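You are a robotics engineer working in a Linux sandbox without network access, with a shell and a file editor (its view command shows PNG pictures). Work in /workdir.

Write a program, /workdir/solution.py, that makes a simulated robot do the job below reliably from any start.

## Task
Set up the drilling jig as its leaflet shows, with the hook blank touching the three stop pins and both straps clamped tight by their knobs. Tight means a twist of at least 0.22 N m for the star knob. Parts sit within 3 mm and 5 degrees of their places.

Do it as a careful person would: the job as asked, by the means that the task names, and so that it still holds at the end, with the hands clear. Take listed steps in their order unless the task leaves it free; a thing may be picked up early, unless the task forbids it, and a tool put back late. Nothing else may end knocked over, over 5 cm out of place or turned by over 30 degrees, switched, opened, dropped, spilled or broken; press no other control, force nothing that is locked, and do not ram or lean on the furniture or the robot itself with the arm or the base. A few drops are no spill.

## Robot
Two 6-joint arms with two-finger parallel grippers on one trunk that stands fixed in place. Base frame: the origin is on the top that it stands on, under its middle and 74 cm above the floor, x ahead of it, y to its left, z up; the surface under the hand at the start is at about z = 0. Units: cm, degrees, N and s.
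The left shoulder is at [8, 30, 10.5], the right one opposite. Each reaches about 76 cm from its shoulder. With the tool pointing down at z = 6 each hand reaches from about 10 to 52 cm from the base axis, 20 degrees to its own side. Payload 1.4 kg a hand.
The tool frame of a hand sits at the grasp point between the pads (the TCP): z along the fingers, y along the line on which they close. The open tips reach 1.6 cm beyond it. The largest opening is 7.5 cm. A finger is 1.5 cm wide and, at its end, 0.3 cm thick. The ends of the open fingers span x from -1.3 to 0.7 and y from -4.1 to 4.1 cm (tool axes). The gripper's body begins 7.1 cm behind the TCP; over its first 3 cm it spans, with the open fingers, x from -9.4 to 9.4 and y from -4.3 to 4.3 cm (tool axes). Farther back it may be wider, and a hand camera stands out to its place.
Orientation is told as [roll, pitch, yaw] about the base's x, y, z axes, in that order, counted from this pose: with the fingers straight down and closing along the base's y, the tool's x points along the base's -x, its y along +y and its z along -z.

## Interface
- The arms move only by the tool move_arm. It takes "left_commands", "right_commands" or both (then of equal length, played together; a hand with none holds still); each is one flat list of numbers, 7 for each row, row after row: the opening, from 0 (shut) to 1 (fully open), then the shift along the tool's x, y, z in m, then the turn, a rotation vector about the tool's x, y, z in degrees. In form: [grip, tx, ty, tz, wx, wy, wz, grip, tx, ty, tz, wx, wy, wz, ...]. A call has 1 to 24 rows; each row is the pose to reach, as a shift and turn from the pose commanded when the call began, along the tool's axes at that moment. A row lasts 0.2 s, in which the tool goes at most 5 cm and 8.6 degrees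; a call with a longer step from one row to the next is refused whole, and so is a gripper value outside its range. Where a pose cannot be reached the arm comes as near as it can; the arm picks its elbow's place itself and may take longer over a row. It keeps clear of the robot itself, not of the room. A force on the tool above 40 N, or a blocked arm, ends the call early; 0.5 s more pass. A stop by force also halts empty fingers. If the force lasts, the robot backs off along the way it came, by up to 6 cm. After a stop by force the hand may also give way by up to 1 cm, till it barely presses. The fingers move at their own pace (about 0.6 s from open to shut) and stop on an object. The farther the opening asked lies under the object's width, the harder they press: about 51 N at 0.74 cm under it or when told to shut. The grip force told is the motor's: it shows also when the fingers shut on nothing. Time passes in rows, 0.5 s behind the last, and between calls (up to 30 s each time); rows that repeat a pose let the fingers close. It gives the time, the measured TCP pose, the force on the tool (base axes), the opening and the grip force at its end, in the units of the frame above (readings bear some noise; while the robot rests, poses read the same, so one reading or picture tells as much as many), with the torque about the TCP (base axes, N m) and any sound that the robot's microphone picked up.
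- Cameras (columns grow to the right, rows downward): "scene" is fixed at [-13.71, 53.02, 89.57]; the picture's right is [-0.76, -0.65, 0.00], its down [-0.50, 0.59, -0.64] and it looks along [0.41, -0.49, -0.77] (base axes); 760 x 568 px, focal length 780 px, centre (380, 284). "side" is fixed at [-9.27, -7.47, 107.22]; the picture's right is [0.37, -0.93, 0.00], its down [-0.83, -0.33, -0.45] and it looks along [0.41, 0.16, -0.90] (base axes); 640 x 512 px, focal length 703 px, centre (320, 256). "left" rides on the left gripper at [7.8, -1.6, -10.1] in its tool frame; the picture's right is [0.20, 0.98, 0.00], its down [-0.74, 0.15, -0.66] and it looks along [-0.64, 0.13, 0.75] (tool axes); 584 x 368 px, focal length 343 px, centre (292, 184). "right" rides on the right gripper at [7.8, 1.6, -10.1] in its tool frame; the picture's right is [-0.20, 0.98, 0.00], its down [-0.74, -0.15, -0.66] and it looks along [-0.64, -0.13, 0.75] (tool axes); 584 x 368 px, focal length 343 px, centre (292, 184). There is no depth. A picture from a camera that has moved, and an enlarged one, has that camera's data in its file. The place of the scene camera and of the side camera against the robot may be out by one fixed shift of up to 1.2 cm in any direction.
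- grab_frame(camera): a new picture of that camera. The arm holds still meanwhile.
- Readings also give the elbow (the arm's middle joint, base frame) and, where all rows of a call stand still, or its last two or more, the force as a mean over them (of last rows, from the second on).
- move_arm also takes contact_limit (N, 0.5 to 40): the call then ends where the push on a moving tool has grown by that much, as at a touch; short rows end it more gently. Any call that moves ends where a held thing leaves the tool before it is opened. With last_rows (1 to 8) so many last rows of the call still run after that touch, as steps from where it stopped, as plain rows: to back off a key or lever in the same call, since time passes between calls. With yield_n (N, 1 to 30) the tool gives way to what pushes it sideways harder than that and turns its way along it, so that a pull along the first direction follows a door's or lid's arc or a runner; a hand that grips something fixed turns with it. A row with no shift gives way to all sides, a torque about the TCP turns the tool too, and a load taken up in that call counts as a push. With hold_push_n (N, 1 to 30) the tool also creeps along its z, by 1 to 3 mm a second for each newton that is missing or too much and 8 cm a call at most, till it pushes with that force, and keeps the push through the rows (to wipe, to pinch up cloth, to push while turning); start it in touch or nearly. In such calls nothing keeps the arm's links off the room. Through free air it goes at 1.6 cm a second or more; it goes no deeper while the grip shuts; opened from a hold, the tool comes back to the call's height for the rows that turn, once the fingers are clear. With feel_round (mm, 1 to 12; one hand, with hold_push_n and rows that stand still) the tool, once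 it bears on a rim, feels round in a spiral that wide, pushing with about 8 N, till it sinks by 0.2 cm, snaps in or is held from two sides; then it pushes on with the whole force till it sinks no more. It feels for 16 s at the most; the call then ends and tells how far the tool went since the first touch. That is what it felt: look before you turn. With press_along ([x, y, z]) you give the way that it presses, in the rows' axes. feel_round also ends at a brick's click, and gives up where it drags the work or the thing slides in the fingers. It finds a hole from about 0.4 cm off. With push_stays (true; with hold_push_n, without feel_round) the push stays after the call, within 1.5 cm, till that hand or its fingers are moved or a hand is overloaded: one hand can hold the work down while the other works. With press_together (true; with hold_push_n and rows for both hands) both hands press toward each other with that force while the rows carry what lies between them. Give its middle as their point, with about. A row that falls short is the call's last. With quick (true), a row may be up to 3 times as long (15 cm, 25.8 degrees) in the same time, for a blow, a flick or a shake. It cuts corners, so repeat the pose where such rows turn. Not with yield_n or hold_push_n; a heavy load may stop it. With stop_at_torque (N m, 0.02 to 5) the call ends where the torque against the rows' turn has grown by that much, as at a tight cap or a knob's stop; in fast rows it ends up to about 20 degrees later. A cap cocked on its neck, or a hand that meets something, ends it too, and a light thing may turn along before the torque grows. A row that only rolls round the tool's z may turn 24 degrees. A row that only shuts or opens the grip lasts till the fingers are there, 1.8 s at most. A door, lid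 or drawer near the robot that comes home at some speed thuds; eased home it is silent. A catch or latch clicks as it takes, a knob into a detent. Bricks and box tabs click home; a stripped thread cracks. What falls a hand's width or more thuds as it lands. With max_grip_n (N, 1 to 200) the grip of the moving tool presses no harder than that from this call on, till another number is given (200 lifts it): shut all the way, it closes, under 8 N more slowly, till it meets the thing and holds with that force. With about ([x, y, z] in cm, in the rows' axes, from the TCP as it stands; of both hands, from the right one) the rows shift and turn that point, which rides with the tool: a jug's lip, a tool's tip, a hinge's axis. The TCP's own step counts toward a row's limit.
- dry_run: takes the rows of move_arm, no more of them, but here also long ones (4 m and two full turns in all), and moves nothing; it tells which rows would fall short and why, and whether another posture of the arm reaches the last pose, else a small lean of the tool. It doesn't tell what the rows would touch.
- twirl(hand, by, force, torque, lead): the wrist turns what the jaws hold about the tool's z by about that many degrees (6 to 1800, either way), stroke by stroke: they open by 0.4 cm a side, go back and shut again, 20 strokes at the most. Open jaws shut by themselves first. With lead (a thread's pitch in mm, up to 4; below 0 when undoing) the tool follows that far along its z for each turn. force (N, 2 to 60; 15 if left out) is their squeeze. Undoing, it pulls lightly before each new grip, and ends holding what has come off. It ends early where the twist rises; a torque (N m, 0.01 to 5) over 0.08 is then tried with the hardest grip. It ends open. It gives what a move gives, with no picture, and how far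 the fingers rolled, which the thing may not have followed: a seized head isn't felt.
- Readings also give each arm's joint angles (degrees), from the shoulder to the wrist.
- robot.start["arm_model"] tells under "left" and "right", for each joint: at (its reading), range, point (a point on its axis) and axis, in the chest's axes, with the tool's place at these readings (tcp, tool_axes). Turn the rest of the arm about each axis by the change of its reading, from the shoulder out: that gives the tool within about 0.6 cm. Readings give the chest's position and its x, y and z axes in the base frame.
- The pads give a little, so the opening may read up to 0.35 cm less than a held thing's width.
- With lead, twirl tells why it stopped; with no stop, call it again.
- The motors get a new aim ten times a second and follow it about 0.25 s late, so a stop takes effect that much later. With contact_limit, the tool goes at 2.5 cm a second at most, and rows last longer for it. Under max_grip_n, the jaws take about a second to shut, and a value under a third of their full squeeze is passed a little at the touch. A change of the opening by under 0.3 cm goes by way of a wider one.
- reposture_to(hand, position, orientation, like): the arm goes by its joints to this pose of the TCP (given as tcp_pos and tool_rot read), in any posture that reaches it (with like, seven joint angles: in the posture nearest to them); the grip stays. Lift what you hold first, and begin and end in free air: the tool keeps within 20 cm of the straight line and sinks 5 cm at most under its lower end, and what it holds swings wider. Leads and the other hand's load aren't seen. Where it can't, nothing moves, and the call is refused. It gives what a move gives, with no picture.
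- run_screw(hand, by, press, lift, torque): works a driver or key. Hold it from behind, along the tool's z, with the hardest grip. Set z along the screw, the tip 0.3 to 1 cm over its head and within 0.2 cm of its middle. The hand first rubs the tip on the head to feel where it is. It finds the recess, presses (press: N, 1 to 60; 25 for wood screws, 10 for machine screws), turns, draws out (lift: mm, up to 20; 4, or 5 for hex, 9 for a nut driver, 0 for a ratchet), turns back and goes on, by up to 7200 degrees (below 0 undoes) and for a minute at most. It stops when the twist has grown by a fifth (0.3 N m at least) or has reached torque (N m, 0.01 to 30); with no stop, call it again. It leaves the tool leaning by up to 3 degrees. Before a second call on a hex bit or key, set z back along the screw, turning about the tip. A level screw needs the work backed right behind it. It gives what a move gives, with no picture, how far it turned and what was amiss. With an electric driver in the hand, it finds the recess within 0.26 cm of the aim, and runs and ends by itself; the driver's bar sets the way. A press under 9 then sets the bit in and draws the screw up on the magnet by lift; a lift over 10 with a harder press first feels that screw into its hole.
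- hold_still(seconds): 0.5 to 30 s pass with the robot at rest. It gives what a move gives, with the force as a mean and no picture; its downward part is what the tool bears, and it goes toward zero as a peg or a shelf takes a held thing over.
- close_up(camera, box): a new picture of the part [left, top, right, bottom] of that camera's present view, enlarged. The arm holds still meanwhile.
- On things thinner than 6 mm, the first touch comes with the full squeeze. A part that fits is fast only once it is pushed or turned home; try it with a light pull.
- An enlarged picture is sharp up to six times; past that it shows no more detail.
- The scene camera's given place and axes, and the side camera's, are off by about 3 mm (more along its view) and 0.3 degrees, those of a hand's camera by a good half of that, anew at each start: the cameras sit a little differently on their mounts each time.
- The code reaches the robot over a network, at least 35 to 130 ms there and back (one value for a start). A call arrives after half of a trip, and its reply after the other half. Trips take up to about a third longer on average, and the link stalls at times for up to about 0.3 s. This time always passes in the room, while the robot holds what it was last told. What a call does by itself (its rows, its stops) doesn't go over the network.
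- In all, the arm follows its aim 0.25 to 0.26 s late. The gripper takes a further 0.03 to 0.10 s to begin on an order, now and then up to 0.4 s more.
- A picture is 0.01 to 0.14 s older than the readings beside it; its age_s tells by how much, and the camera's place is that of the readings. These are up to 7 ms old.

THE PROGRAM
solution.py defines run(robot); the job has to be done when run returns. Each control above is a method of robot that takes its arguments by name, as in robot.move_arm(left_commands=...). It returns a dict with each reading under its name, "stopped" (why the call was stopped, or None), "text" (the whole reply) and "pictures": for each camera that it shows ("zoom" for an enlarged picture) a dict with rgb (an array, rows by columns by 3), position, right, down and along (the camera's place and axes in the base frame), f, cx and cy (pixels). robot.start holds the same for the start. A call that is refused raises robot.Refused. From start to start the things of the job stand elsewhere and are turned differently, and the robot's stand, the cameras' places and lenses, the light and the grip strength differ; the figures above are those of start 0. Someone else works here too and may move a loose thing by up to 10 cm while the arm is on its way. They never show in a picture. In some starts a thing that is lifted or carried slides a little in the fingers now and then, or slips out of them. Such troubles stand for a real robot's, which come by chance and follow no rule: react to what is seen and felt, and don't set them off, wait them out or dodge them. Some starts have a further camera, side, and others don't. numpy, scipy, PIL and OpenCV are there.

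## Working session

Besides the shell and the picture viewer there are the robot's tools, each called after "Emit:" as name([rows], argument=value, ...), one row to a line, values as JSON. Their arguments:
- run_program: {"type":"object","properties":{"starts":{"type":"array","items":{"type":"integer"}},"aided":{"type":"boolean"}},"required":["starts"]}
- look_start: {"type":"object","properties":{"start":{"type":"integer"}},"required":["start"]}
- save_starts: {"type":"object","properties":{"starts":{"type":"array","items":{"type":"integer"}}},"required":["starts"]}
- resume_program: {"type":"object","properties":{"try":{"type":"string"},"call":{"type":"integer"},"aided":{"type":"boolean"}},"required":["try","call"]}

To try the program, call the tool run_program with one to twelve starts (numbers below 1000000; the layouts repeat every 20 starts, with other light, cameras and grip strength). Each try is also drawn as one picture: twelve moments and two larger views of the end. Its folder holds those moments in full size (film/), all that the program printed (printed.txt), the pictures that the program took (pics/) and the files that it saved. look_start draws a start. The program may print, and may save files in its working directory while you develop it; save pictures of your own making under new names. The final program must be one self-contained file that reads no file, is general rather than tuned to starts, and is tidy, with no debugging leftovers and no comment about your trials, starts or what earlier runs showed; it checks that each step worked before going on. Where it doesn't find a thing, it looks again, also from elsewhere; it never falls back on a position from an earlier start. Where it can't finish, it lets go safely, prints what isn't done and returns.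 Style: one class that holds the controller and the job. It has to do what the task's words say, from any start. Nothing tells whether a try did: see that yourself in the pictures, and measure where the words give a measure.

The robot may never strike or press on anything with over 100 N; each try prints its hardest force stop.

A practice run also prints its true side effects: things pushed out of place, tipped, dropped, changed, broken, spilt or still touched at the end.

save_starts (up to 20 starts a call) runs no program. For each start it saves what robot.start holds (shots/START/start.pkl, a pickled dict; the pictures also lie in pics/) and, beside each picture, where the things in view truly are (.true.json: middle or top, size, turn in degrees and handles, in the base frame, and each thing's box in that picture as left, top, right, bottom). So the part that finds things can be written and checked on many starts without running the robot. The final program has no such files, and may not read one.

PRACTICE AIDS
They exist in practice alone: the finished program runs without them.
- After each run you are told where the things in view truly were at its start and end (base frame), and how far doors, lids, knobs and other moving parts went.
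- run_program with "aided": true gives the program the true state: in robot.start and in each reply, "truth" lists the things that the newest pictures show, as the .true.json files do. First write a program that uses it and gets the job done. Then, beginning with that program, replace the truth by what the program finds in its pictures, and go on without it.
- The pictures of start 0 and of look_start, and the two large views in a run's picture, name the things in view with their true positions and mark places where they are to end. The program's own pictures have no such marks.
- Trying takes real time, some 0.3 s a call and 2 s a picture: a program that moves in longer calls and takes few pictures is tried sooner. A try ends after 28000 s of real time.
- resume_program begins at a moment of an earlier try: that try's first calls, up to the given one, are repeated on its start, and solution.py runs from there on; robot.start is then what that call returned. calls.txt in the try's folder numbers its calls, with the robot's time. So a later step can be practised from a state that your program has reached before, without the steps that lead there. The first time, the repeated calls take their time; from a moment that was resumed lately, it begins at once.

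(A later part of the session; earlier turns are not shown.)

```bash
cd /workdir && wc -l src/*.py *.py && cat src/a_geom.py src/b_see.py
```

```text
   279 src/a_geom.py
   177 src/b_see.py
   118 src/c_arm.py
   310 src/d_job.py
   129 src/e_plan.py
   125 src/f_handle.py
    67 base.py
    74 bundle.py
    16 dev.py
    36 devlog.py
    13 devtruth.py
    23 exp1.py
    31 exp2.py
    51 exp3.py
    47 kin0.py
    12 lay.py
    31 mont.py
    19 ov.py
    12 ovz.py
  1238 solution.py
    45 t1.py
    10 t10.py
     9 t11.py
    19 t12.py
    93 t2.py
    23 t3.py
    18 t4.py
    16 t5.py
    13 t6.py
    16 t7.py
    40 t8.py
    16 t9.py
  3126 total
"""Sets up the drilling jig as its leaflet shows (lengths in cm, angles in degrees)."""
from types import SimpleNamespace as Record

import cv2
import numpy as np
from scipy.spatial import ConvexHull
from scipy.spatial.transform import Rotation

X, Y, Z = np.eye(3)


# ---------------------------------------------------------------- poses

def turn(vector):
    return Rotation.from_rotvec(vector, degrees=True).as_matrix()


def turn_vector(matrix):
    return Rotation.from_matrix(matrix[:3, :3]).as_rotvec(degrees=True)


def pose(position=(0, 0, 0), matrix=np.eye(3)):
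    out = np.eye(4)
    out[:3, :3], out[:3, 3] = matrix, position
    return out


def flat_pose(x, y, z, yaw=0.0):
    return pose((x, y, z), turn(Z * yaw))


def inverse(frame):
    return pose(-frame[:3, :3].T @ frame[:3, 3], frame[:3, :3].T)


def carry(frame, points):
    return np.asarray(points, float) @ frame[:3, :3].T + frame[:3, 3]


def nudged(frame, step):
    """The frame shifted by step[:3] and turned about its own origin by step[3:]."""
    return pose(frame[:3, 3] + step[:3], turn(step[3:]) @ frame[:3, :3])


def step_between(start, end):
    return np.r_[end[:3, 3] - start[:3, 3], turn_vector(end[:3, :3] @ start[:3, :3].T)]


def lifted(frame, height):
    return pose(frame[:3, 3] + Z * height, frame[:3, :3])


def unit(vector):
    return vector / np.linalg.norm(vector, axis=-1, keepdims=True)


def yaw_of(frame):
    return np.degrees(np.arctan2(frame[1, 0], frame[0, 0]))


def tilt_of(frame):
    return np.degrees(np.arccos(np.clip(frame[2, 2], -1, 1)))


def wrapped(angle, period=360.0):
    return (angle + period / 2) % period - period / 2


# ---------------------------------------------------------------- shapes
# A shape is a set of convex solids, which hide things and are in the way, and of edges to look for.

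def new_shape(spacing):
    return Record(spacing=spacing, solids=[], corners=[], rounds=[], points=np.zeros((0, 3)),
                  steps=np.zeros((0, 3)), painted=np.zeros(0, bool), weights=np.zeros(0))


def add_edge(shape, corners, weight=1.0, painted=False, spacing=None):
    corners = np.asarray(corners, float)
    for a, b in zip(corners[:-1], corners[1:]):
        count = max(1, round(np.linalg.norm(b - a) / (spacing or shape.spacing)))
        share = (np.arange(count)[:, None] + 0.5) / count
        shape.points = np.vstack([shape.points, a + share * (b - a)])
        shape.steps = np.vstack([shape.steps, np.tile((b - a) / count, (count, 1))])
        shape.painted = np.r_[shape.painted, np.full(count, painted)]
        shape.weights = np.r_[shape.weights, np.full(count, weight)]


def rectangle(x, y, length, width, z):
    signs = np.array([(-1, -1), (1, -1), (1, 1), (-1, 1), (-1, -1)])
    return np.c_[(x, y) + signs * (length / 2, width / 2), np.full(5, z)]


def circle(x, y, radius, z, count=16):
    angle = np.linspace(0, 2 * np.pi, count + 1)
    return np.c_[x + radius * np.cos(angle), y + radius * np.sin(angle), np.full(count + 1, z)]


def add_ring(shape, x, y, radius, z, weight=1.0, count=16):
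    add_edge(shape, circle(x, y, radius / np.cos(np.pi / count), z, count), weight, spacing=9)


def add_solid(shape, corners):
    hull = ConvexHull(corners)
    shape.solids.append(np.unique(hull.equations.round(6), axis=0))
    shape.corners.append(np.asarray(corners, float)[hull.vertices])


def add_box(shape, x, y, length, width, bottom, top, weight=1.0, foot=0.4, spacing=None):
    low, high = rectangle(x, y, length, width, bottom), rectangle(x, y, length, width, top)
    add_solid(shape, np.vstack([low[:4], high[:4]]))
    if weight:
        add_edge(shape, high, weight, spacing=spacing)
        add_edge(shape, low, weight * foot, spacing=spacing)
        for a, b in zip(low[:4], high[:4]):
            add_edge(shape, [a, b], weight * 0.6)


def add_cylinder(shape, x, y, radius, bottom, top, weight=1.0, foot=0.4, bevel=0.0):
    add_solid(shape, np.vstack([circle(x, y, radius - bevel / 2, z, 12)[:-1]
                                for z in (bottom + bevel / 2, top - bevel / 2)]))
    add_ring(shape, x, y, radius - bevel / 2, top - bevel / 3, weight)
    if foot:
        add_ring(shape, x, y, radius - bevel / 2, bottom + bevel / 3, weight * foot)
    shape.rounds.append((x, y, radius, bottom + bevel, top - bevel, weight))


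def edges_of(shape, eye):
    """Edge samples of a shape, with the outlines of its round parts as seen from eye (its own frame)."""
    points, steps, weights = [shape.points], [shape.steps], [shape.weights]
    for x, y, radius, bottom, top, weight in shape.rounds:
        away = np.hypot(eye[0] - x, eye[1] - y)
        if away < radius * 1.2:
            continue
        count = max(1, round((top - bottom) / 0.2))
        heights = bottom + (np.arange(count) + 0.5) / count * (top - bottom)
        for side in (-1, 1):
            angle = np.arctan2(eye[1] - y, eye[0] - x) + side * np.arccos(radius / away)
            points.append(np.c_[np.full(count, x + radius * np.cos(angle)),
                                np.full(count, y + radius * np.sin(angle)), heights])
            steps.append(np.tile(Z * (top - bottom) / count, (count, 1)))
            weights.append(np.full(count, weight))
    points = np.vstack(points)
    painted = np.r_[shape.painted, np.zeros(len(points) - len(shape.painted), bool)]
    return points, np.vstack(steps), painted, np.concatenate(weights)


def hidden_by(shape, frame, eye, points, margin=-0.02):
    """Which of the points the shape, standing at frame, hides from eye."""
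    back = inverse(frame)
    eye, rays = carry(back, eye), (points - eye) @ frame[:3, :3]
    hidden = np.zeros(len(points), bool)
    for planes in shape.solids:
        gap = margin - (planes[:, :3] @ eye + planes[:, 3])
        rate = rays @ planes[:, :3].T
        rate[np.abs(rate) < 1e-9] = 1e-9
        cut = gap / rate
        enters = np.where(rate < 0, cut, 0).max(axis=1)
        leaves = np.where(rate > 0, cut, 1).min(axis=1)
        hidden |= np.maximum(enters, 0) < np.minimum(leaves, 1)
    return hidden


def clearance(shape, frame, points):
    """About how far each point lies outside the shape (below zero: inside)."""
    local = carry(inverse(frame), points)
    return np.min([(local @ planes[:, :3].T + planes[:, 3]).max(axis=1) for planes in shape.solids], axis=0)


# The board and the plate are told from the point on the table under the plate's middle.
BOARD_TOP, PLATE_TOP, STUD_TOP = 1.2, 2.7, 7.5
PIN_HOLES = [(-8.25, -4.0), (-8.25, 4.0), (-4.97, 9.55)]
STUDS = [(0.2, -6.8), (0.2, 6.8)]
BLOCK_X, BLANK_X, TEMPLATE_X = 5.81, -4.95, -6.55
TEMPLATE_PIN_HOLES = [(-1.7, -4.0), (-1.7, 4.0)]
BUSH_HOLES = {"small bush": (1.2, 2.25, 0.51), "large bush": (1.2, -2.25, 0.71)}
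PIN_RESTS = [(-8.75, 18.5), (-8.75, 24.0), (-8.75, 29.5)]
STRAP_RESTS = [(-2.95, -23.5), (3.85, -23.5)]
KNOB_RESTS = [(-6.25, -35.5), (2.75, -35.5)]
TEMPLATE_REST = (9.75, 26.5)


def board_shape():
    shape = new_shape(0.3)
    add_box(shape, 12.25, 0, 52, 86, 0, BOARD_TOP, 0.5, spacing=0.7)
    for x, y in [(-7.75, 12.85), (-7.75, -12.85), (7.75, 12.85), (7.75, -12.85), (-11.1, 0), (11.1, 0)]:
        add_cylinder(shape, x, y, 0.76, BOARD_TOP, 2.2, 0.6, 0)
    for x, y in PIN_RESTS:
        add_box(shape, x, y, 2.66, 2.66, BOARD_TOP, 2.48, 0.6)
    for y, size, radius in [(-19, 2.66, 0.55), (-25, 3.06, 0.75)]:
        add_box(shape, -9.75, y, size, size, BOARD_TOP, 1.92, 0.6)
        add_ring(shape, -9.75, y, radius, 1.92, 0.6)
    for x, y in STRAP_RESTS:
        for side in (-4, 4):
            add_box(shape, x, y + side, 3.4, 0.8, BOARD_TOP, 2.2, 0)
    for x, y in KNOB_RESTS:
        add_cylinder(shape, x, y, 0.9, BOARD_TOP, 2.0, 0.3, 0)
    add_solid(shape, [(x, y, z) for x, z in [(18.8, 1.2), (34, 27.7), (38, 1.2)] for y in (-21, 21)])
    return shape


def plate_shape():
    shape = new_shape(0.3)
    add_box(shape, 0, 0, 20.5, 24, BOARD_TOP, PLATE_TOP, 0.8, 0.3)
    add_edge(shape, rectangle(BLANK_X, 0, 5.44, 17.94, PLATE_TOP + 0.02), 1.5, painted=True)
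    for x, y in PIN_HOLES:
        add_ring(shape, x, y, 0.55, PLATE_TOP)
    for x, y in STUDS:
        add_edge(shape, rectangle(BLOCK_X, y, 7.56, 5.02, PLATE_TOP + 0.02), 1.5, painted=True)
        add_cylinder(shape, x, y, 0.38, PLATE_TOP, STUD_TOP, 1.5, 0.5, 0.06)
        for side in (-2.86, 2.86):
            add_cylinder(shape, BLOCK_X + side, y, 0.42, PLATE_TOP, 3.45, 0.15, 0, 0.15)
    return shape


def part_shapes():
    """The parts, each told from the middle of its underside."""
    shapes = {kind: new_shape(0.25) for kind in
              ("pin", "blank", "template", "small bush", "large bush", "block", "strap", "knob")}
    add_cylinder(shapes["pin"], 0, 0, 0.5, 0, 4.5, foot=1, bevel=0.12)
    add_box(shapes["blank"], 0, 0, 5.5, 18, 0, 1.87)
    add_box(shapes["template"], 0, 0, 5.8, 17, 0, 0.58, foot=0.7)
    for x, y, radius in [(*hole, 0.525) for hole in TEMPLATE_PIN_HOLES] + list(BUSH_HOLES.values()):
        add_ring(shapes["template"], x, y, radius, 0.58, 1.5, 20)
    for kind, head, shank, bore in [("small bush", 0.88, 0.49, 0.27), ("large bush", 1.13, 0.69, 0.43)]:
        add_cylinder(shapes[kind], 0, 0, shank, 0, 0.6, 0.5, 1)
        add_cylinder(shapes[kind], 0, 0, head, 0.6, 1.9, foot=0.8, bevel=0.06)
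        add_ring(shapes[kind], 0, 0, bore, 1.9)
    add_box(shapes["block"], 0, 0, 7.62, 5.08, 0, 2.51)
    for x in np.arange(-2, 3) * 1.43:
        for y in (-1.55, 0, 1.55):
            add_ring(shapes["block"], x, y, 0.465, 2.51, 0.8, 10)
    add_box(shapes["strap"], 0, 0, 11.95, 2.15, 0.09, 0.92, foot=0.8)
    add_ring(shapes["strap"], 0, 0, 0.48, 1)
    add_cylinder(shapes["knob"], 0, 0, 1.0, 0, 1.3, 0.7, 1)
    add_solid(shapes["knob"], np.vstack([circle(0, 0, 1.5, z, 12)[:-1] for z in (1.37, 2.41)]))
    angle = np.linspace(0, 2 * np.pi, 61)
    radius = 1.70 + 0.24 * np.cos(6 * angle)
    add_edge(shapes["knob"], np.c_[radius * np.cos(angle), radius * np.sin(angle), np.full(61, 2.43)], 1)
    add_edge(shapes["knob"], np.c_[radius * np.cos(angle), radius * np.sin(angle), np.full(61, 1.35)], 0.7)
    return shapes


def finger_shape(side):
    """One finger in the tool's frame, with its inner face at y = 0."""
    shape = new_shape(0.25)
    levels = [(1.56, 0.59, -0.71, 0.26), (-1.31, 0.73, -2.72, 0.66), (-5.0, 0.9, -5.32, 2.0), (-6.0, 0.9, -9.4, 2.4),
              (-9.0, 0.9, -9.4, 2.4)]
    for pair in zip(levels[:-1], levels[1:]):
        add_solid(shape, [(x, side * y, z) for z, near, far, thick in pair for x in (near, far) for y in (0, thick)])
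    outer = [(near, side * thick, z) for z, near, far, thick in levels[2::-1]]
    add_edge(shape, outer + [(0.59, 0, 1.56), (-0.71, 0, 1.56), (-4.4, 0, -3.69)])
    return shape


def palm_shape(camera_side):
    """The gripper's body and the camera's housing, in the tool's frame."""
    shape = new_shape(1)
    add_box(shape, -4.25, 0, 10.3, 8.6, -10.1, -6.7, 0)
    add_box(shape, 8.9, 1.6 * camera_side, 3.4, 3.4, -12.8, -8.6, 0)
    return shape


def room_shape():
    """The table, and the room that the arms keep within, told from the board."""
    shape = new_shape(1)
    add_box(shape, 0, 0, 200, 300, -20, 0, 0)
    add_box(shape, 59.5, 0, 40, 300, 0, 100, 0)
    add_box(shape, 0, -80.5, 200, 40, 0, 100, 0)
    return shape


def skin_of(corners, spacing):
    """Points all over the surface of a convex solid."""
    points = []
    for a, b, c in corners[ConvexHull(corners).simplices]:
        count = int(max(np.linalg.norm(b - a), np.linalg.norm(c - a), np.linalg.norm(c - b)) / spacing * 1.5) + 1
        points += [a + (b - a) * i / count + (c - a) * j / count for i in range(count + 1) for j in range(count + 1 - i)]
    points = np.array(points)
    return np.vstack([corners, points[np.unique(np.round(points / spacing), axis=0, return_index=True)[1]]])


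# ---------------------------------------------------------------- pictures

def view_of(picture):
    """A picture made ready for edge fitting; its frame is the camera's (x right, y down, z along)."""
    rgb = np.asarray(picture["rgb"])[..., :3].astype(np.float32)
    level = np.log(rgb + 0.25 * rgb.mean())
    grey = level.mean(axis=2, keepdims=True)
    tones = np.concatenate([grey, 1.2 * (level - grey)], axis=2)
    axes = np.array([picture[name] for name in ("right", "down", "along")], float).T
    return Record(rgb=rgb, tones=cv2.GaussianBlur(tones, (0, 0), 0.7), f=picture["f"],
                  centre=np.array([picture["cx"], picture["cy"]]) - 0.5, size=np.array(rgb.shape[1::-1]),
                  frame=pose(picture["position"], Rotation.from_matrix(axes).as_matrix()),
                  blinds=[], maps={})


def project(view, points, frame=None):
    frame = view.frame if frame is None else frame
    local = (points - frame[:3, 3]) @ frame[:3, :3]
    return view.centre + view.f * local[..., :2] / np.maximum(local[..., 2:], 0.5)


def in_picture(view, pixels, border=3):
    return ((pixels > border) & (pixels < view.size - 1 - border)).all(axis=-1)


def sampled(image, pixels):
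    grid = pixels.reshape(len(pixels), -1, 2).astype(np.float32)
    values = cv2.remap(image, grid[..., 0], grid[..., 1], cv2.INTER_LINEAR, borderMode=cv2.BORDER_REPLICATE)
    return values.reshape(pixels.shape[:-1] + image.shape[2:])


def in_sight(view, points, things):
    """Which points the picture shows, given the things and the robot's own parts before them."""
    seen = in_picture(view, project(view, points)) & ((points - view.frame[:3, 3]) @ view.frame[:3, 2] > 2)
    for shape, frame, margin in view.blinds + [(thing.shape, thing.frame, -0.02) for thing in things]:
        index = np.flatnonzero(seen)
        if len(index):
            seen[index] = ~hidden_by(shape, frame, view.frame[:3, 3], points[index], margin)
    return seen


def visible_edges(view, targets, things):
    """The edge samples of the targets that the view shows, thinned to one in about three pixels."""
    rows = []
    for number, thing in enumerate(targets):
        points, steps, painted, weights = edges_of(thing.shape, carry(inverse(thing.frame), view.frame[:3, 3]))
        rows.append((points, carry(thing.frame, points), steps @ thing.frame[:3, :3].T, painted, weights,
                     np.full(len(points), number)))
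    local, points, steps, painted, weights, owner = (np.concatenate(column) for column in zip(*rows))
    along = project(view, points + steps / 2) - project(view, points - steps / 2)
    length = np.linalg.norm(along, axis=1) + 1e-9
    keep = np.diff(np.floor(np.cumsum(np.minimum(length, 3)) / 3 + 1e-6), prepend=0) > 0
    keep[keep] = in_sight(view, points[keep], things)
    along = along[keep] / length[keep, None]
    return Record(local=local[keep], points=points[keep], steps=steps[keep], owner=owner[keep],
                  painted=painted[keep], weights=weights[keep] * np.clip(length[keep] / 4, 0.75, 1.5),
                  pixels=project(view, points[keep]), along=along, normals=along[:, ::-1] * (-1, 1))


def edge_candidates(view, edges, reach):
    """Offsets (pixels) and strengths (0 to 1) of the edges found across each sample."""
    offsets = np.arange(-reach - 2, reach + 3)
    line = edges.pixels[:, None] + offsets[None, :, None] * edges.normals[:, None]
    profile = sum(sampled(view.tones, line + shift * edges.along[:, None]) for shift in (-1.5, 0, 1.5)) / 3
    step = np.linalg.norm(profile[:, 2:] - profile[:, :-2], axis=2) / 2
    red = profile[..., 0] + profile[..., 1]
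    padded = np.pad(red, ((0, 0), (1, 1)), mode="edge")
    groove = np.maximum(np.minimum(padded[:, :-4], padded[:, 4:]) - red[:, 1:-1], 0) / 1.5
    response = np.where(edges.painted[:, None], groove, step)
    left, middle, right = response[:, :-2], response[:, 1:-1], response[:, 2:]
    peak = (middle >= left) & (middle > right)
    shift = np.where(peak, 0.5 * (left - right) / np.minimum(left - 2 * middle + right, -1e-9), 0)
    return offsets[2:-2] + shift, peak * middle ** 2 / (middle ** 2 + 0.035 ** 2)


def spread(shift, turn_by):
    """The information matrix of a pose known to within these shifts and turns."""
    return np.diag(1 / np.r_[np.broadcast_to(shift, 3), np.broadcast_to(turn_by, 3)].astype(float) ** 2)


def fit(view, targets, things, priors, camera=None, widths=(5, 2.5, 1.2, 0.8)):
    """Moves the camera and the targets till the models' edges lie on the picture's.

    priors maps a target's number to (frame, information); camera is (pivot frame, frame it is
    expected at, information). Returns the support found for each target and the poses' covariance.
    """
    free = list(priors)
    size = 6 * (len(free) + 1)
    pivot = camera[0] if camera else view.frame
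    for width in widths:
        edges = visible_edges(view, targets, things)
        if not len(edges.points):
            return Record(share=np.zeros(len(targets)), amount=np.zeros(len(targets)), total=0.0,
                          pivot=pivot, covariance=np.eye(size) * 9, cost=0.0)
        offsets, strengths = edge_candidates(view, edges, int(2.5 * width + 1.5))
        local = (edges.points - view.frame[:3, 3]) @ view.frame[:3, :3]
        slope = np.c_[edges.normals, -(edges.normals * local[:, :2]).sum(axis=1) / local[:, 2]]
        slope = (slope * view.f / local[:, 2:]) @ view.frame[:3, :3].T

        def leverage(origin):
            return np.c_[slope, np.radians(np.cross(edges.points - origin, slope))]

        jacobian, information, pull = np.zeros((len(slope), size)), np.zeros((size, size)), np.zeros(size)
        information[:6, :6] = camera[2] if camera else spread(1e-4, 1e-4)
        if camera:
            jacobian[:, :6], pull[:6] = -leverage(pivot[:3, 3]), step_between(pivot, camera[1])
        for slot, number in enumerate(free, 1):
            span = slice(6 * slot, 6 * slot + 6)
            jacobian[:, span] = leverage(targets[number].frame[:3, 3]) * (edges.owner == number)[:, None]
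            information[span, span] = priors[number][1]
            pull[span] = step_between(targets[number].frame, priors[number][0])
        change = np.zeros(size)
        for _ in range(8):
            miss = offsets - (jacobian @ change)[:, None]
            belief = strengths ** 2 * np.exp(-0.5 * (miss / width) ** 2)
            total = belief.sum(axis=1)
            aim = (belief * offsets).sum(axis=1) / (total + 1e-9)
            weight = edges.weights * total / (total + 0.15) / (2 * max(width, 1.0) ** 2)
            normal = jacobian.T @ (jacobian * weight[:, None]) + information
            change = np.linalg.solve(normal, jacobian.T @ (weight * aim) + information @ pull)
        if camera:
            shift = nudged(pivot, change[:6]) @ inverse(pivot)
            pivot, view.frame = shift @ pivot, shift @ view.frame
            view.blinds = [(shape, shift @ frame, margin) for shape, frame, margin in view.blinds]
        for slot, number in enumerate(free, 1):
            targets[number].frame = nudged(targets[number].frame, change[6 * slot:6 * slot + 6])
    miss = offsets - (jacobian @ change)[:, None]
    found = (strengths * np.exp(-0.5 * (miss / 1.0) ** 2)).max(axis=1) * edges.weights
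    amount = np.bincount(edges.owner, edges.weights, len(targets))
    return Record(share=np.bincount(edges.owner, found, len(targets)) / (amount + 1e-9), amount=amount,
                  total=found.sum() / edges.weights.sum(), pivot=pivot, covariance=np.linalg.inv(normal),
                  cost=float((change - pull) @ information @ (change - pull)))


def direction_maps(view, blur):
    """For eight directions, how clearly an edge of that direction passes near each pixel."""
    if blur not in view.maps:
        across, down = (cv2.Sobel(view.tones, cv2.CV_32F, *order, ksize=3) / 8 for order in ((1, 0), (0, 1)))
        xx, yy, xy = ((a * b).sum(axis=2) for a, b in ((across, across), (down, down), (across, down)))
        angle = 0.5 * np.arctan2(2 * xy, xx - yy)
        clear = (xx + yy) / (xx + yy + 0.035 ** 2)
        maps = []
        for normal in np.arange(8) * np.pi / 8:
            agree = np.cos(angle - normal) ** 2
            maps.append(cv2.GaussianBlur(clear * (agree ** 4 - 0.27), (0, 0), blur))
        view.maps[blur] = np.pad(np.array(maps, np.float32), ((0, 0), (1, 1), (1, 1)))
    return view.maps[blur]


def edge_scores(view, edges, pixels, shifts, blur, normals=None):
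    """How well the samples at pixels match the picture's edges under each shift."""
    normals = edges.normals if normals is None else normals
    maps = direction_maps(view, blur)
    bins = np.round(np.arctan2(normals[:, 1], normals[:, 0]) / (np.pi / 8)).astype(int) % 8
    places = np.clip(np.round(pixels[None] + shifts[:, None]).astype(int) + 1, 0, view.size + 1)
    return maps[bins[None], places[..., 1], places[..., 0]] @ edges.weights / edges.weights.sum()


def grid_of(reach, spacing):
    marks = np.arange(-int(reach / spacing), int(reach / spacing) + 1) * spacing
    return np.stack(np.meshgrid(marks, marks), axis=-1).reshape(-1, 2)


def camera_guesses(view, things, reach):
    """The likeliest frames of a camera whose picture may be shifted by up to reach pixels."""
    edges, shifts, guesses = visible_edges(view, things, things), grid_of(reach, 3), []
    if len(edges.points) < 20:
        return []
    for roll in np.arange(-(reach // 20), reach // 20 + 1) * 2.0:
        for depth in (-0.8, 0, 0.8) if reach > 30 else (0,):
            frame = view.frame @ pose(Z * depth, turn(Z * roll))
            scores = edge_scores(view, edges, project(view, edges.points, frame), shifts, 2.5)
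            right, down = shifts[scores.argmax()]
            guesses.append((scores.max(), frame @ pose(matrix=turn(np.degrees([down, -right, 0]) / view.f))))
    return [frame for _, frame in sorted(guesses, key=lambda guess: -guess[0])[:3]]
```

```bash
cd /workdir && cat src/c_arm.py && cat mk.sh devlog.py devtruth.py exp3.py
```

```text
# ---------------------------------------------------------------- arms
# A posture is (swing, shoulder, elbow, wrist pitch, wrist yaw, roll), counted alike for both arms.

ARM_FOOT = {"left": np.array([6.0, 30.0, 10.5]), "right": np.array([6.0, -30.0, 10.5])}
UPPER_ARM, FOREARM, ELBOW_BEND = 26.4, np.hypot(24.5, 6.0), np.degrees(np.arctan2(6.0, 24.5))
WRIST_DROP, TOOL_ASIDE, TOOL_LENGTH = 7.4, 4.4, 16.63
JOINT_LOW, JOINT_HIGH = np.array([-120, -60, 20, -88, -45, -118.0]), np.array([120, 110, 165, 88, 45, 118.0])
FINGERS_DOWN = np.diag([-1.0, 1.0, -1.0])


def cross(a, b):
    return np.array([a[1] * b[2] - a[2] * b[1], a[2] * b[0] - a[0] * b[2], a[0] * b[1] - a[1] * b[0]])


def posture_for(hand, tool):
    """The posture that puts the tool at this pose, or None where the arm is too short."""
    ahead, along = tool[:3, 0], tool[:3, 2]
    wrist = tool[:3, 3] - TOOL_ASIDE * ahead - TOOL_LENGTH * along - ARM_FOOT[hand]
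    swing = np.arctan2(wrist[1], wrist[0])
    out, side = np.array([np.cos(swing), np.sin(swing), 0]), np.array([-np.sin(swing), np.cos(swing), 0])
    hinge = unit(cross(along, side))
    knuckle = wrist - WRIST_DROP * cross(side, hinge)
    radius, height = knuckle @ out - 2.0, knuckle[2]
    span = np.hypot(radius, height)
    if not 8 < span < UPPER_ARM + FOREARM - 0.05:
        return None
    shoulder = np.arctan2(radius, height) - np.arccos((UPPER_ARM ** 2 + span ** 2 - FOREARM ** 2) / (2 * UPPER_ARM * span))
    elbow = np.pi - np.arccos((UPPER_ARM ** 2 + FOREARM ** 2 - span ** 2) / (2 * UPPER_ARM * FOREARM)) + np.radians(ELBOW_BEND)
    pitch = np.pi + np.arctan2(-hinge[2], hinge @ out) - shoulder - elbow
    roll = np.arctan2(-ahead @ cross(along, hinge), -ahead @ hinge)
    return np.degrees([swing, shoulder, elbow, pitch, np.arcsin(along @ side), roll])


def linkage(hand, posture):
    """The tool's pose, and a point on each joint's axis with that axis, in this posture."""
    swing, shoulder, elbow, pitch, yaw, roll = np.radians(posture)
    out, side = np.array([np.cos(swing), np.sin(swing), 0]), np.array([-np.sin(swing), np.cos(swing), 0])
    slope, dip = shoulder + elbow - np.radians(ELBOW_BEND), shoulder + elbow + pitch - np.pi
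    points = [ARM_FOOT[hand], ARM_FOOT[hand] + 2.0 * out]
    points.append(points[1] + UPPER_ARM * (out * np.sin(shoulder) + Z * np.cos(shoulder)))
    points.append(points[2] + FOREARM * (out * np.sin(slope) + Z * np.cos(slope)))
    hinge = out * np.cos(dip) - Z * np.sin(dip)
    drop = cross(side, hinge)
    wrist = points[3] + WRIST_DROP * drop
    along = drop * np.cos(yaw) + side * np.sin(yaw)
    ahead = -hinge * np.cos(roll) - cross(along, hinge) * np.sin(roll)
    tool = pose(wrist + TOOL_ASIDE * ahead + TOOL_LENGTH * along, np.array([ahead, cross(along, ahead), along]).T)
    return Record(tool=tool, points=np.array(points + [wrist, wrist]), axes=np.array([Z, side, side, side, hinge, along]))


def slack_of(posture):
    """How many degrees the posture keeps from the nearest joint limit."""
    return -90.0 if posture is None else min((posture - JOINT_LOW).min(), (JOINT_HIGH - posture).min())


def tool_pose(yaw, lean=0.0):
    """The tool's turn with the fingers down, leaning away from the camera's side."""
    return pose(matrix=turn(Z * yaw) @ turn(-Y * lean) @ FINGERS_DOWN)


def camera_mount(side):
    axes = np.array([(-side * 0.203, 0.979, 0), (-0.7389, -side * 0.153, -0.656), (-0.6425, -side * 0.133, 0.7546)])
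    return pose((7.78, side * 1.6, -10.11), Rotation.from_matrix(axes.T).as_matrix())


# What the readings may be out by: joint zeros, the foot's place and tilt, the tool's place and turn,
# the sag of shoulder and elbow, and last the play in each joint.
ERROR_SIZES = np.array([2.5] * 6 + [1.2, 1.2, 0.8, 0.4, 0.4] + [0.4] * 6 + [1.0] * 2 + [0.15] * 6)


def error_effects(chain):
    """The tool's shift and turn for one unit of each error, as columns."""
    place, axes = chain.tool[:3, 3], chain.tool[:3, :3].T
    joints = np.c_[np.radians(np.cross(chain.axes, place - chain.points)), chain.axes]
    tilts = np.c_[np.radians(np.cross([X, Y], place - chain.points[0])), [X, Y]]
    levers = np.cross(chain.points[4] - chain.points[1:3], -Z) @ chain.axes[1] / 30
    still = np.zeros((3, 3))
    return np.vstack([joints, np.c_[np.eye(3), still], tilts, np.c_[axes, still], np.c_[still, axes],
                      joints[1:3] * levers[:, None], joints]).T


def friction_of(posture):
    """How far, at least, each joint rests behind its aim."""
    return np.array([0.12, 0.25 + 0.007 * abs(posture[1]), 0.22, 0.2, 0.35, 0.22])


def arm_balls(chain):
    """Middles and radii of balls that hold the arm, from its foot to the gripper's body."""
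    foot, shoulder, elbow, knuckle, wrist = chain.points[:5]
    hinge, along = chain.axes[4:]
    crook = elbow + 5 * cross(unit(knuckle - elbow), chain.axes[2])
    links = [(foot - 8 * Z, shoulder, 3, 5.0), (shoulder, elbow, 7, 4.2), (elbow, crook, 2, 6.0), (crook, knuckle, 7, 4.6),
             (wrist + 4.5 * hinge, wrist + 7.2 * hinge, 2, 4.0), (wrist, wrist + 5.5 * along, 3, 3.6)]
    return (np.vstack([np.linspace(a, b, count) for a, b, count, _ in links]),
            np.concatenate([np.full(count, radius) for _, _, count, radius in links]))


def obstacles_of(things):
    """The things' solids, made ready for many questions about distance."""
    planes, boxes = [], []
    for thing in things:
        for solid, corners in zip(thing.shape.solids, thing.shape.corners):
            normals, corners = solid[:, :3] @ thing.frame[:3, :3].T, carry(thing.frame, corners)
            planes.append(np.c_[normals, solid[:, 3] - normals @ thing.frame[:3, 3]])
            boxes.append((corners.min(axis=0), corners.max(axis=0)))
    return Record(planes=planes, low=np.array(boxes)[:, 0], high=np.array(boxes)[:, 1])


def gap_to(obstacles, points, radii=0.0, limit=3.0):
    """About the least distance between the obstacles and balls at these points, up to limit."""
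    reach = limit + np.max(radii)
    near = ((obstacles.low < points.max(axis=0) + reach) & (obstacles.high > points.min(axis=0) - reach)).all(axis=1)
    for index in np.flatnonzero(near):
        planes = obstacles.planes[index]
        limit = min(limit, ((planes[:, :3] @ points.T + planes[:, 3:]).max(axis=0) - radii).min())
    return limit
#!/bin/bash
cat src/*.py "$@" > solution.py; python3 -m py_compile solution.py
import pickle,time,traceback
class Rob:
    def __init__(s,r): s.r=r; s.start=r.start; s.Refused=r.Refused; s.n=0; s.pic=0; s.t=0; s.truth=r.start.get('truth'); s.last=None
    def __getattr__(s,name):
        def call(**kw):
            rep=getattr(s.r,name)(**kw); s.n+=1; s.t=rep.get('t',s.t); s.last=rep
            if rep.get('truth'): s.truth=rep['truth']
            if name in('grab_frame','close_up'): s.pic+=1
            if rep.get('stopped') or any(w in rep.get('text','') for w in('reach','leant','sound','heard')) or 'hold_push_n' in kw or name=='twirl':
                print('   !',s.n,name,{k:v for k,v in kw.items() if 'commands' not in k},[l for l in rep['text'].split('\n') if not l.startswith(('left_','right_','chest','t:'))],rep.get('stopped'))
            return rep
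        return call
def f2(a): return '['+' '.join('%.2f'%x for x in np.ravel(a))+']'
class Dev(JigJob):
    LOG=[]; quiet=False
    def say(s,*a): print('%d|%.0fs'%(s.robot.n,s.robot.t),*a)
    def snap(s,tag,arm,view):
        s.LOG.append(dict(tag=tag,pic=s.robot.pic,n=s.robot.n,hand=arm.hand if arm else None,frame=view.frame,f=view.f,centre=view.centre,tool=getattr(view,'tool',None),width=arm.width if arm else 0,mount=arm.mount if arm else None,
            posture=arm.posture if arm else None,things=[(t.kind,t.frame,any(t is a.held for a in s.arms),getattr(t,'hold',None)) for t in s.things]))
    def look(s,arm,loose=(),view=None):
        e=s.tool(arm); fr=[t.frame for t,_ in loose]; t0=time.process_time(); v=super().look(arm,loose,view); r=v.result
        if not s.quiet or not v.sure: s.say(' look',s.robot.pic,arm.hand[0],'sure' if v.sure else 'UNSURE','%.2f/%d c%.0f'%(r.total,r.amount.sum(),r.cost),'d',f2(step_between(e,v.tool)),*['%s %.2f/%d %s'%(t.kind,t.support,t.shown,f2(step_between(f,t.frame))) for (t,_),f in zip(loose,fr)],'%.1fs'%(time.process_time()-t0))
        s.snap('look',arm,v); return v
    def fit_held(s,arm,view,play=1.0):
        r=super().fit_held(arm,view,play)
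        if not s.quiet: s.say('   held p%g %.2f/%d'%(play,r.support,r.shown),'d',f2(step_between(arm.held.hold,r.hold)),'y %.2f'%r.hold[1,3],'w',arm.width)
        return r
    def settle(s,arm,tool,*a,**k):
        n=s.robot.n; m=step_between(s.tool(arm),tool); super().settle(arm,tool,*a,**k)
        if not s.quiet: s.say('   settle',s.robot.n-n,f2(m),'->',f2(step_between(s.tool(arm),tool)))
    def true_of(s,thing):
        N={'pin':'stop pin','blank':'hook blank','template':'drilling template','small bush':'small drill bush','large bush':'large drill bush','block':'heel block','strap':'clamp strap','knob':'star knob'}[thing.kind]
        c=[t for t in s.robot.truth or [] if t['name']==N]
        if not c: return None
        t=min(c,key=lambda t:np.linalg.norm(np.array(t['centre'][:2])-thing.frame[:2,3])); return t['centre'],t['yaw'],t['tilt'],t['foot_top_z']
    def dump(s): pickle.dump(s.LOG,open('log.pkl','wb'))
KINDS={'hook blank':('blank',90,.95),'small drill bush':('small bush',0,0),'large drill bush':('large bush',0,0),'heel block':('block',90,0)}
def world_from_truth(job,T):
    b=[t for t in T if 'template' in t['name']][0]['centre']
    job.lay_out(flat_pose(b[0]-9.75,b[1]-26.5,0))
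    for t in T:
        if t['name'] in KINDS:
            k,y,_=KINDS[t['name']]; job.add_part(k,job.resting(job.shapes[k],*t['centre'][:2],t['yaw']+y))
    job.choose_rests()
def goals(job):
    G=[('pin',job.on_plate(*h,BOARD_TOP)) for h in PIN_HOLES]+[('blank',job.on_plate(BLANK_X,0)),('template',job.on_plate(TEMPLATE_X,0,4.6))]
    G+=[(k,job.on_plate(TEMPLATE_X+x,y,4.6)) for k,(x,y,r) in BUSH_HOLES.items()]
    G+=[('block',job.on_plate(BLOCK_X,y)) for x,y in STUDS]+[('strap',job.on_plate(x,y,5.22)) for x,y in STUDS]+[('knob',job.on_plate(x,y,6.2)) for x,y in STUDS]
    return G
import sys
def survey(j):
    for arm in j.arms: j.calibrate_camera(arm)
    for arm in j.arms: j.look(arm)
class D2(Dev):
    goal=None
    def watch(s,arm,loose=()):
        v=super().watch(arm,loose)
        if s.goal is not None: s.say('      at',f2(step_between(s.goal,arm.held.frame)),'F',arm.force,arm.torque,'lag',f2(step_between(linkage(arm.hand,arm.posture).tool,linkage(arm.hand,arm.aim).tool)[:3]),'sup %.2f %.2f'%(v.result.total,arm.held.support))
        return v
def run(robot):
    R=Rob(robot); j=D2(R); world_from_truth(j,R.truth); j.quiet=True
    survey(j)
    for num,(k,g) in enumerate(goals(j)):
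        arm=None
        try:
            c=[t for t in j.things if t.kind==k and not t.placed]; th=min(c,key=lambda t:t.frame[1,3]); grip=GRIPS[k]; th.placed=True
            j.goal=None; j.say('==',k)
            if k=='pin': g=lifted(g,0.4)
            arm,g=j.bring(th,g); j.goal=g; j.say('brought',arm.hand,'w',arm.width,f2(th.hold[:3,3]),f2(turn_vector(th.hold@FINGERS_DOWN4)))
            if k=='blank':
                j.hover(arm,nudged(g,np.r_[0.3,-0.3,0.22,0,0,0]),0.1)
                j.put(arm,nudged(g,np.r_[-0.3,0.3,0.15,0,0,0])); j.watch(arm)
                j.urge(arm,(-0.3,0.2,-0.1)); j.watch(arm)
                j.urge(arm,(-0.1,0.1,-0.3)); j.watch(arm)
                j.let_go(arm,relax=False)
            elif k=='knob':
                j.hover(arm,lifted(g,grip.depth+0.22))
                j.put(arm,lifted(g,grip.depth-0.45)); j.watch(arm); j.urge(arm,-0.2*Z); j.watch(arm)
                for i in range(8):
                    rep=R.twirl(hand=arm.hand,by=[360,720][i>0],force=25,torque=0.4,lead=1.25); j.note(rep); arm.aim=arm.posture; arm.opening=arm.width; arm.held=None
                    j.forget_play(arm,0.3); th.frame=pose(np.r_[g[:2,3],(j.tool(arm)@th.hold)[2,3]],th.frame[:3,:3])
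                    j.look(arm); j.say('twirled',f2(step_between(g,j.tool(arm)@th.hold)),arm.width,arm.force,arm.torque,j.true_of(th))
                    if 'twist' in rep['text'] and i>1 and th.frame[2,3]<6.4: break
                j.set_opening(arm,5.2); j.shift(arm,lifted(j.tool(arm),3))
            else:
                j.enter(arm,lifted(g,grip.depth-0.4*(k=='pin'))); j.say('entered')
                j.lower(arm,g[2,3]-0.4*(k=='pin'))
                j.let_go(arm)
            j.look(arm,[(th,spread((.2,.2,.1),2))]); j.say('RESULT',k,f2(step_between(g,th.frame)),'%.2f'%th.support,j.true_of(th))
        except Exception:
            traceback.print_exc(file=sys.stdout)
            try:
                for a in j.arms:
                    if a.held: j.let_go(a)
            except Exception: break
    for a in j.arms:
        try: j.park(a)
        except Exception: pass
    j.dump()
FINGERS_DOWN4=pose(matrix=FINGERS_DOWN)
```

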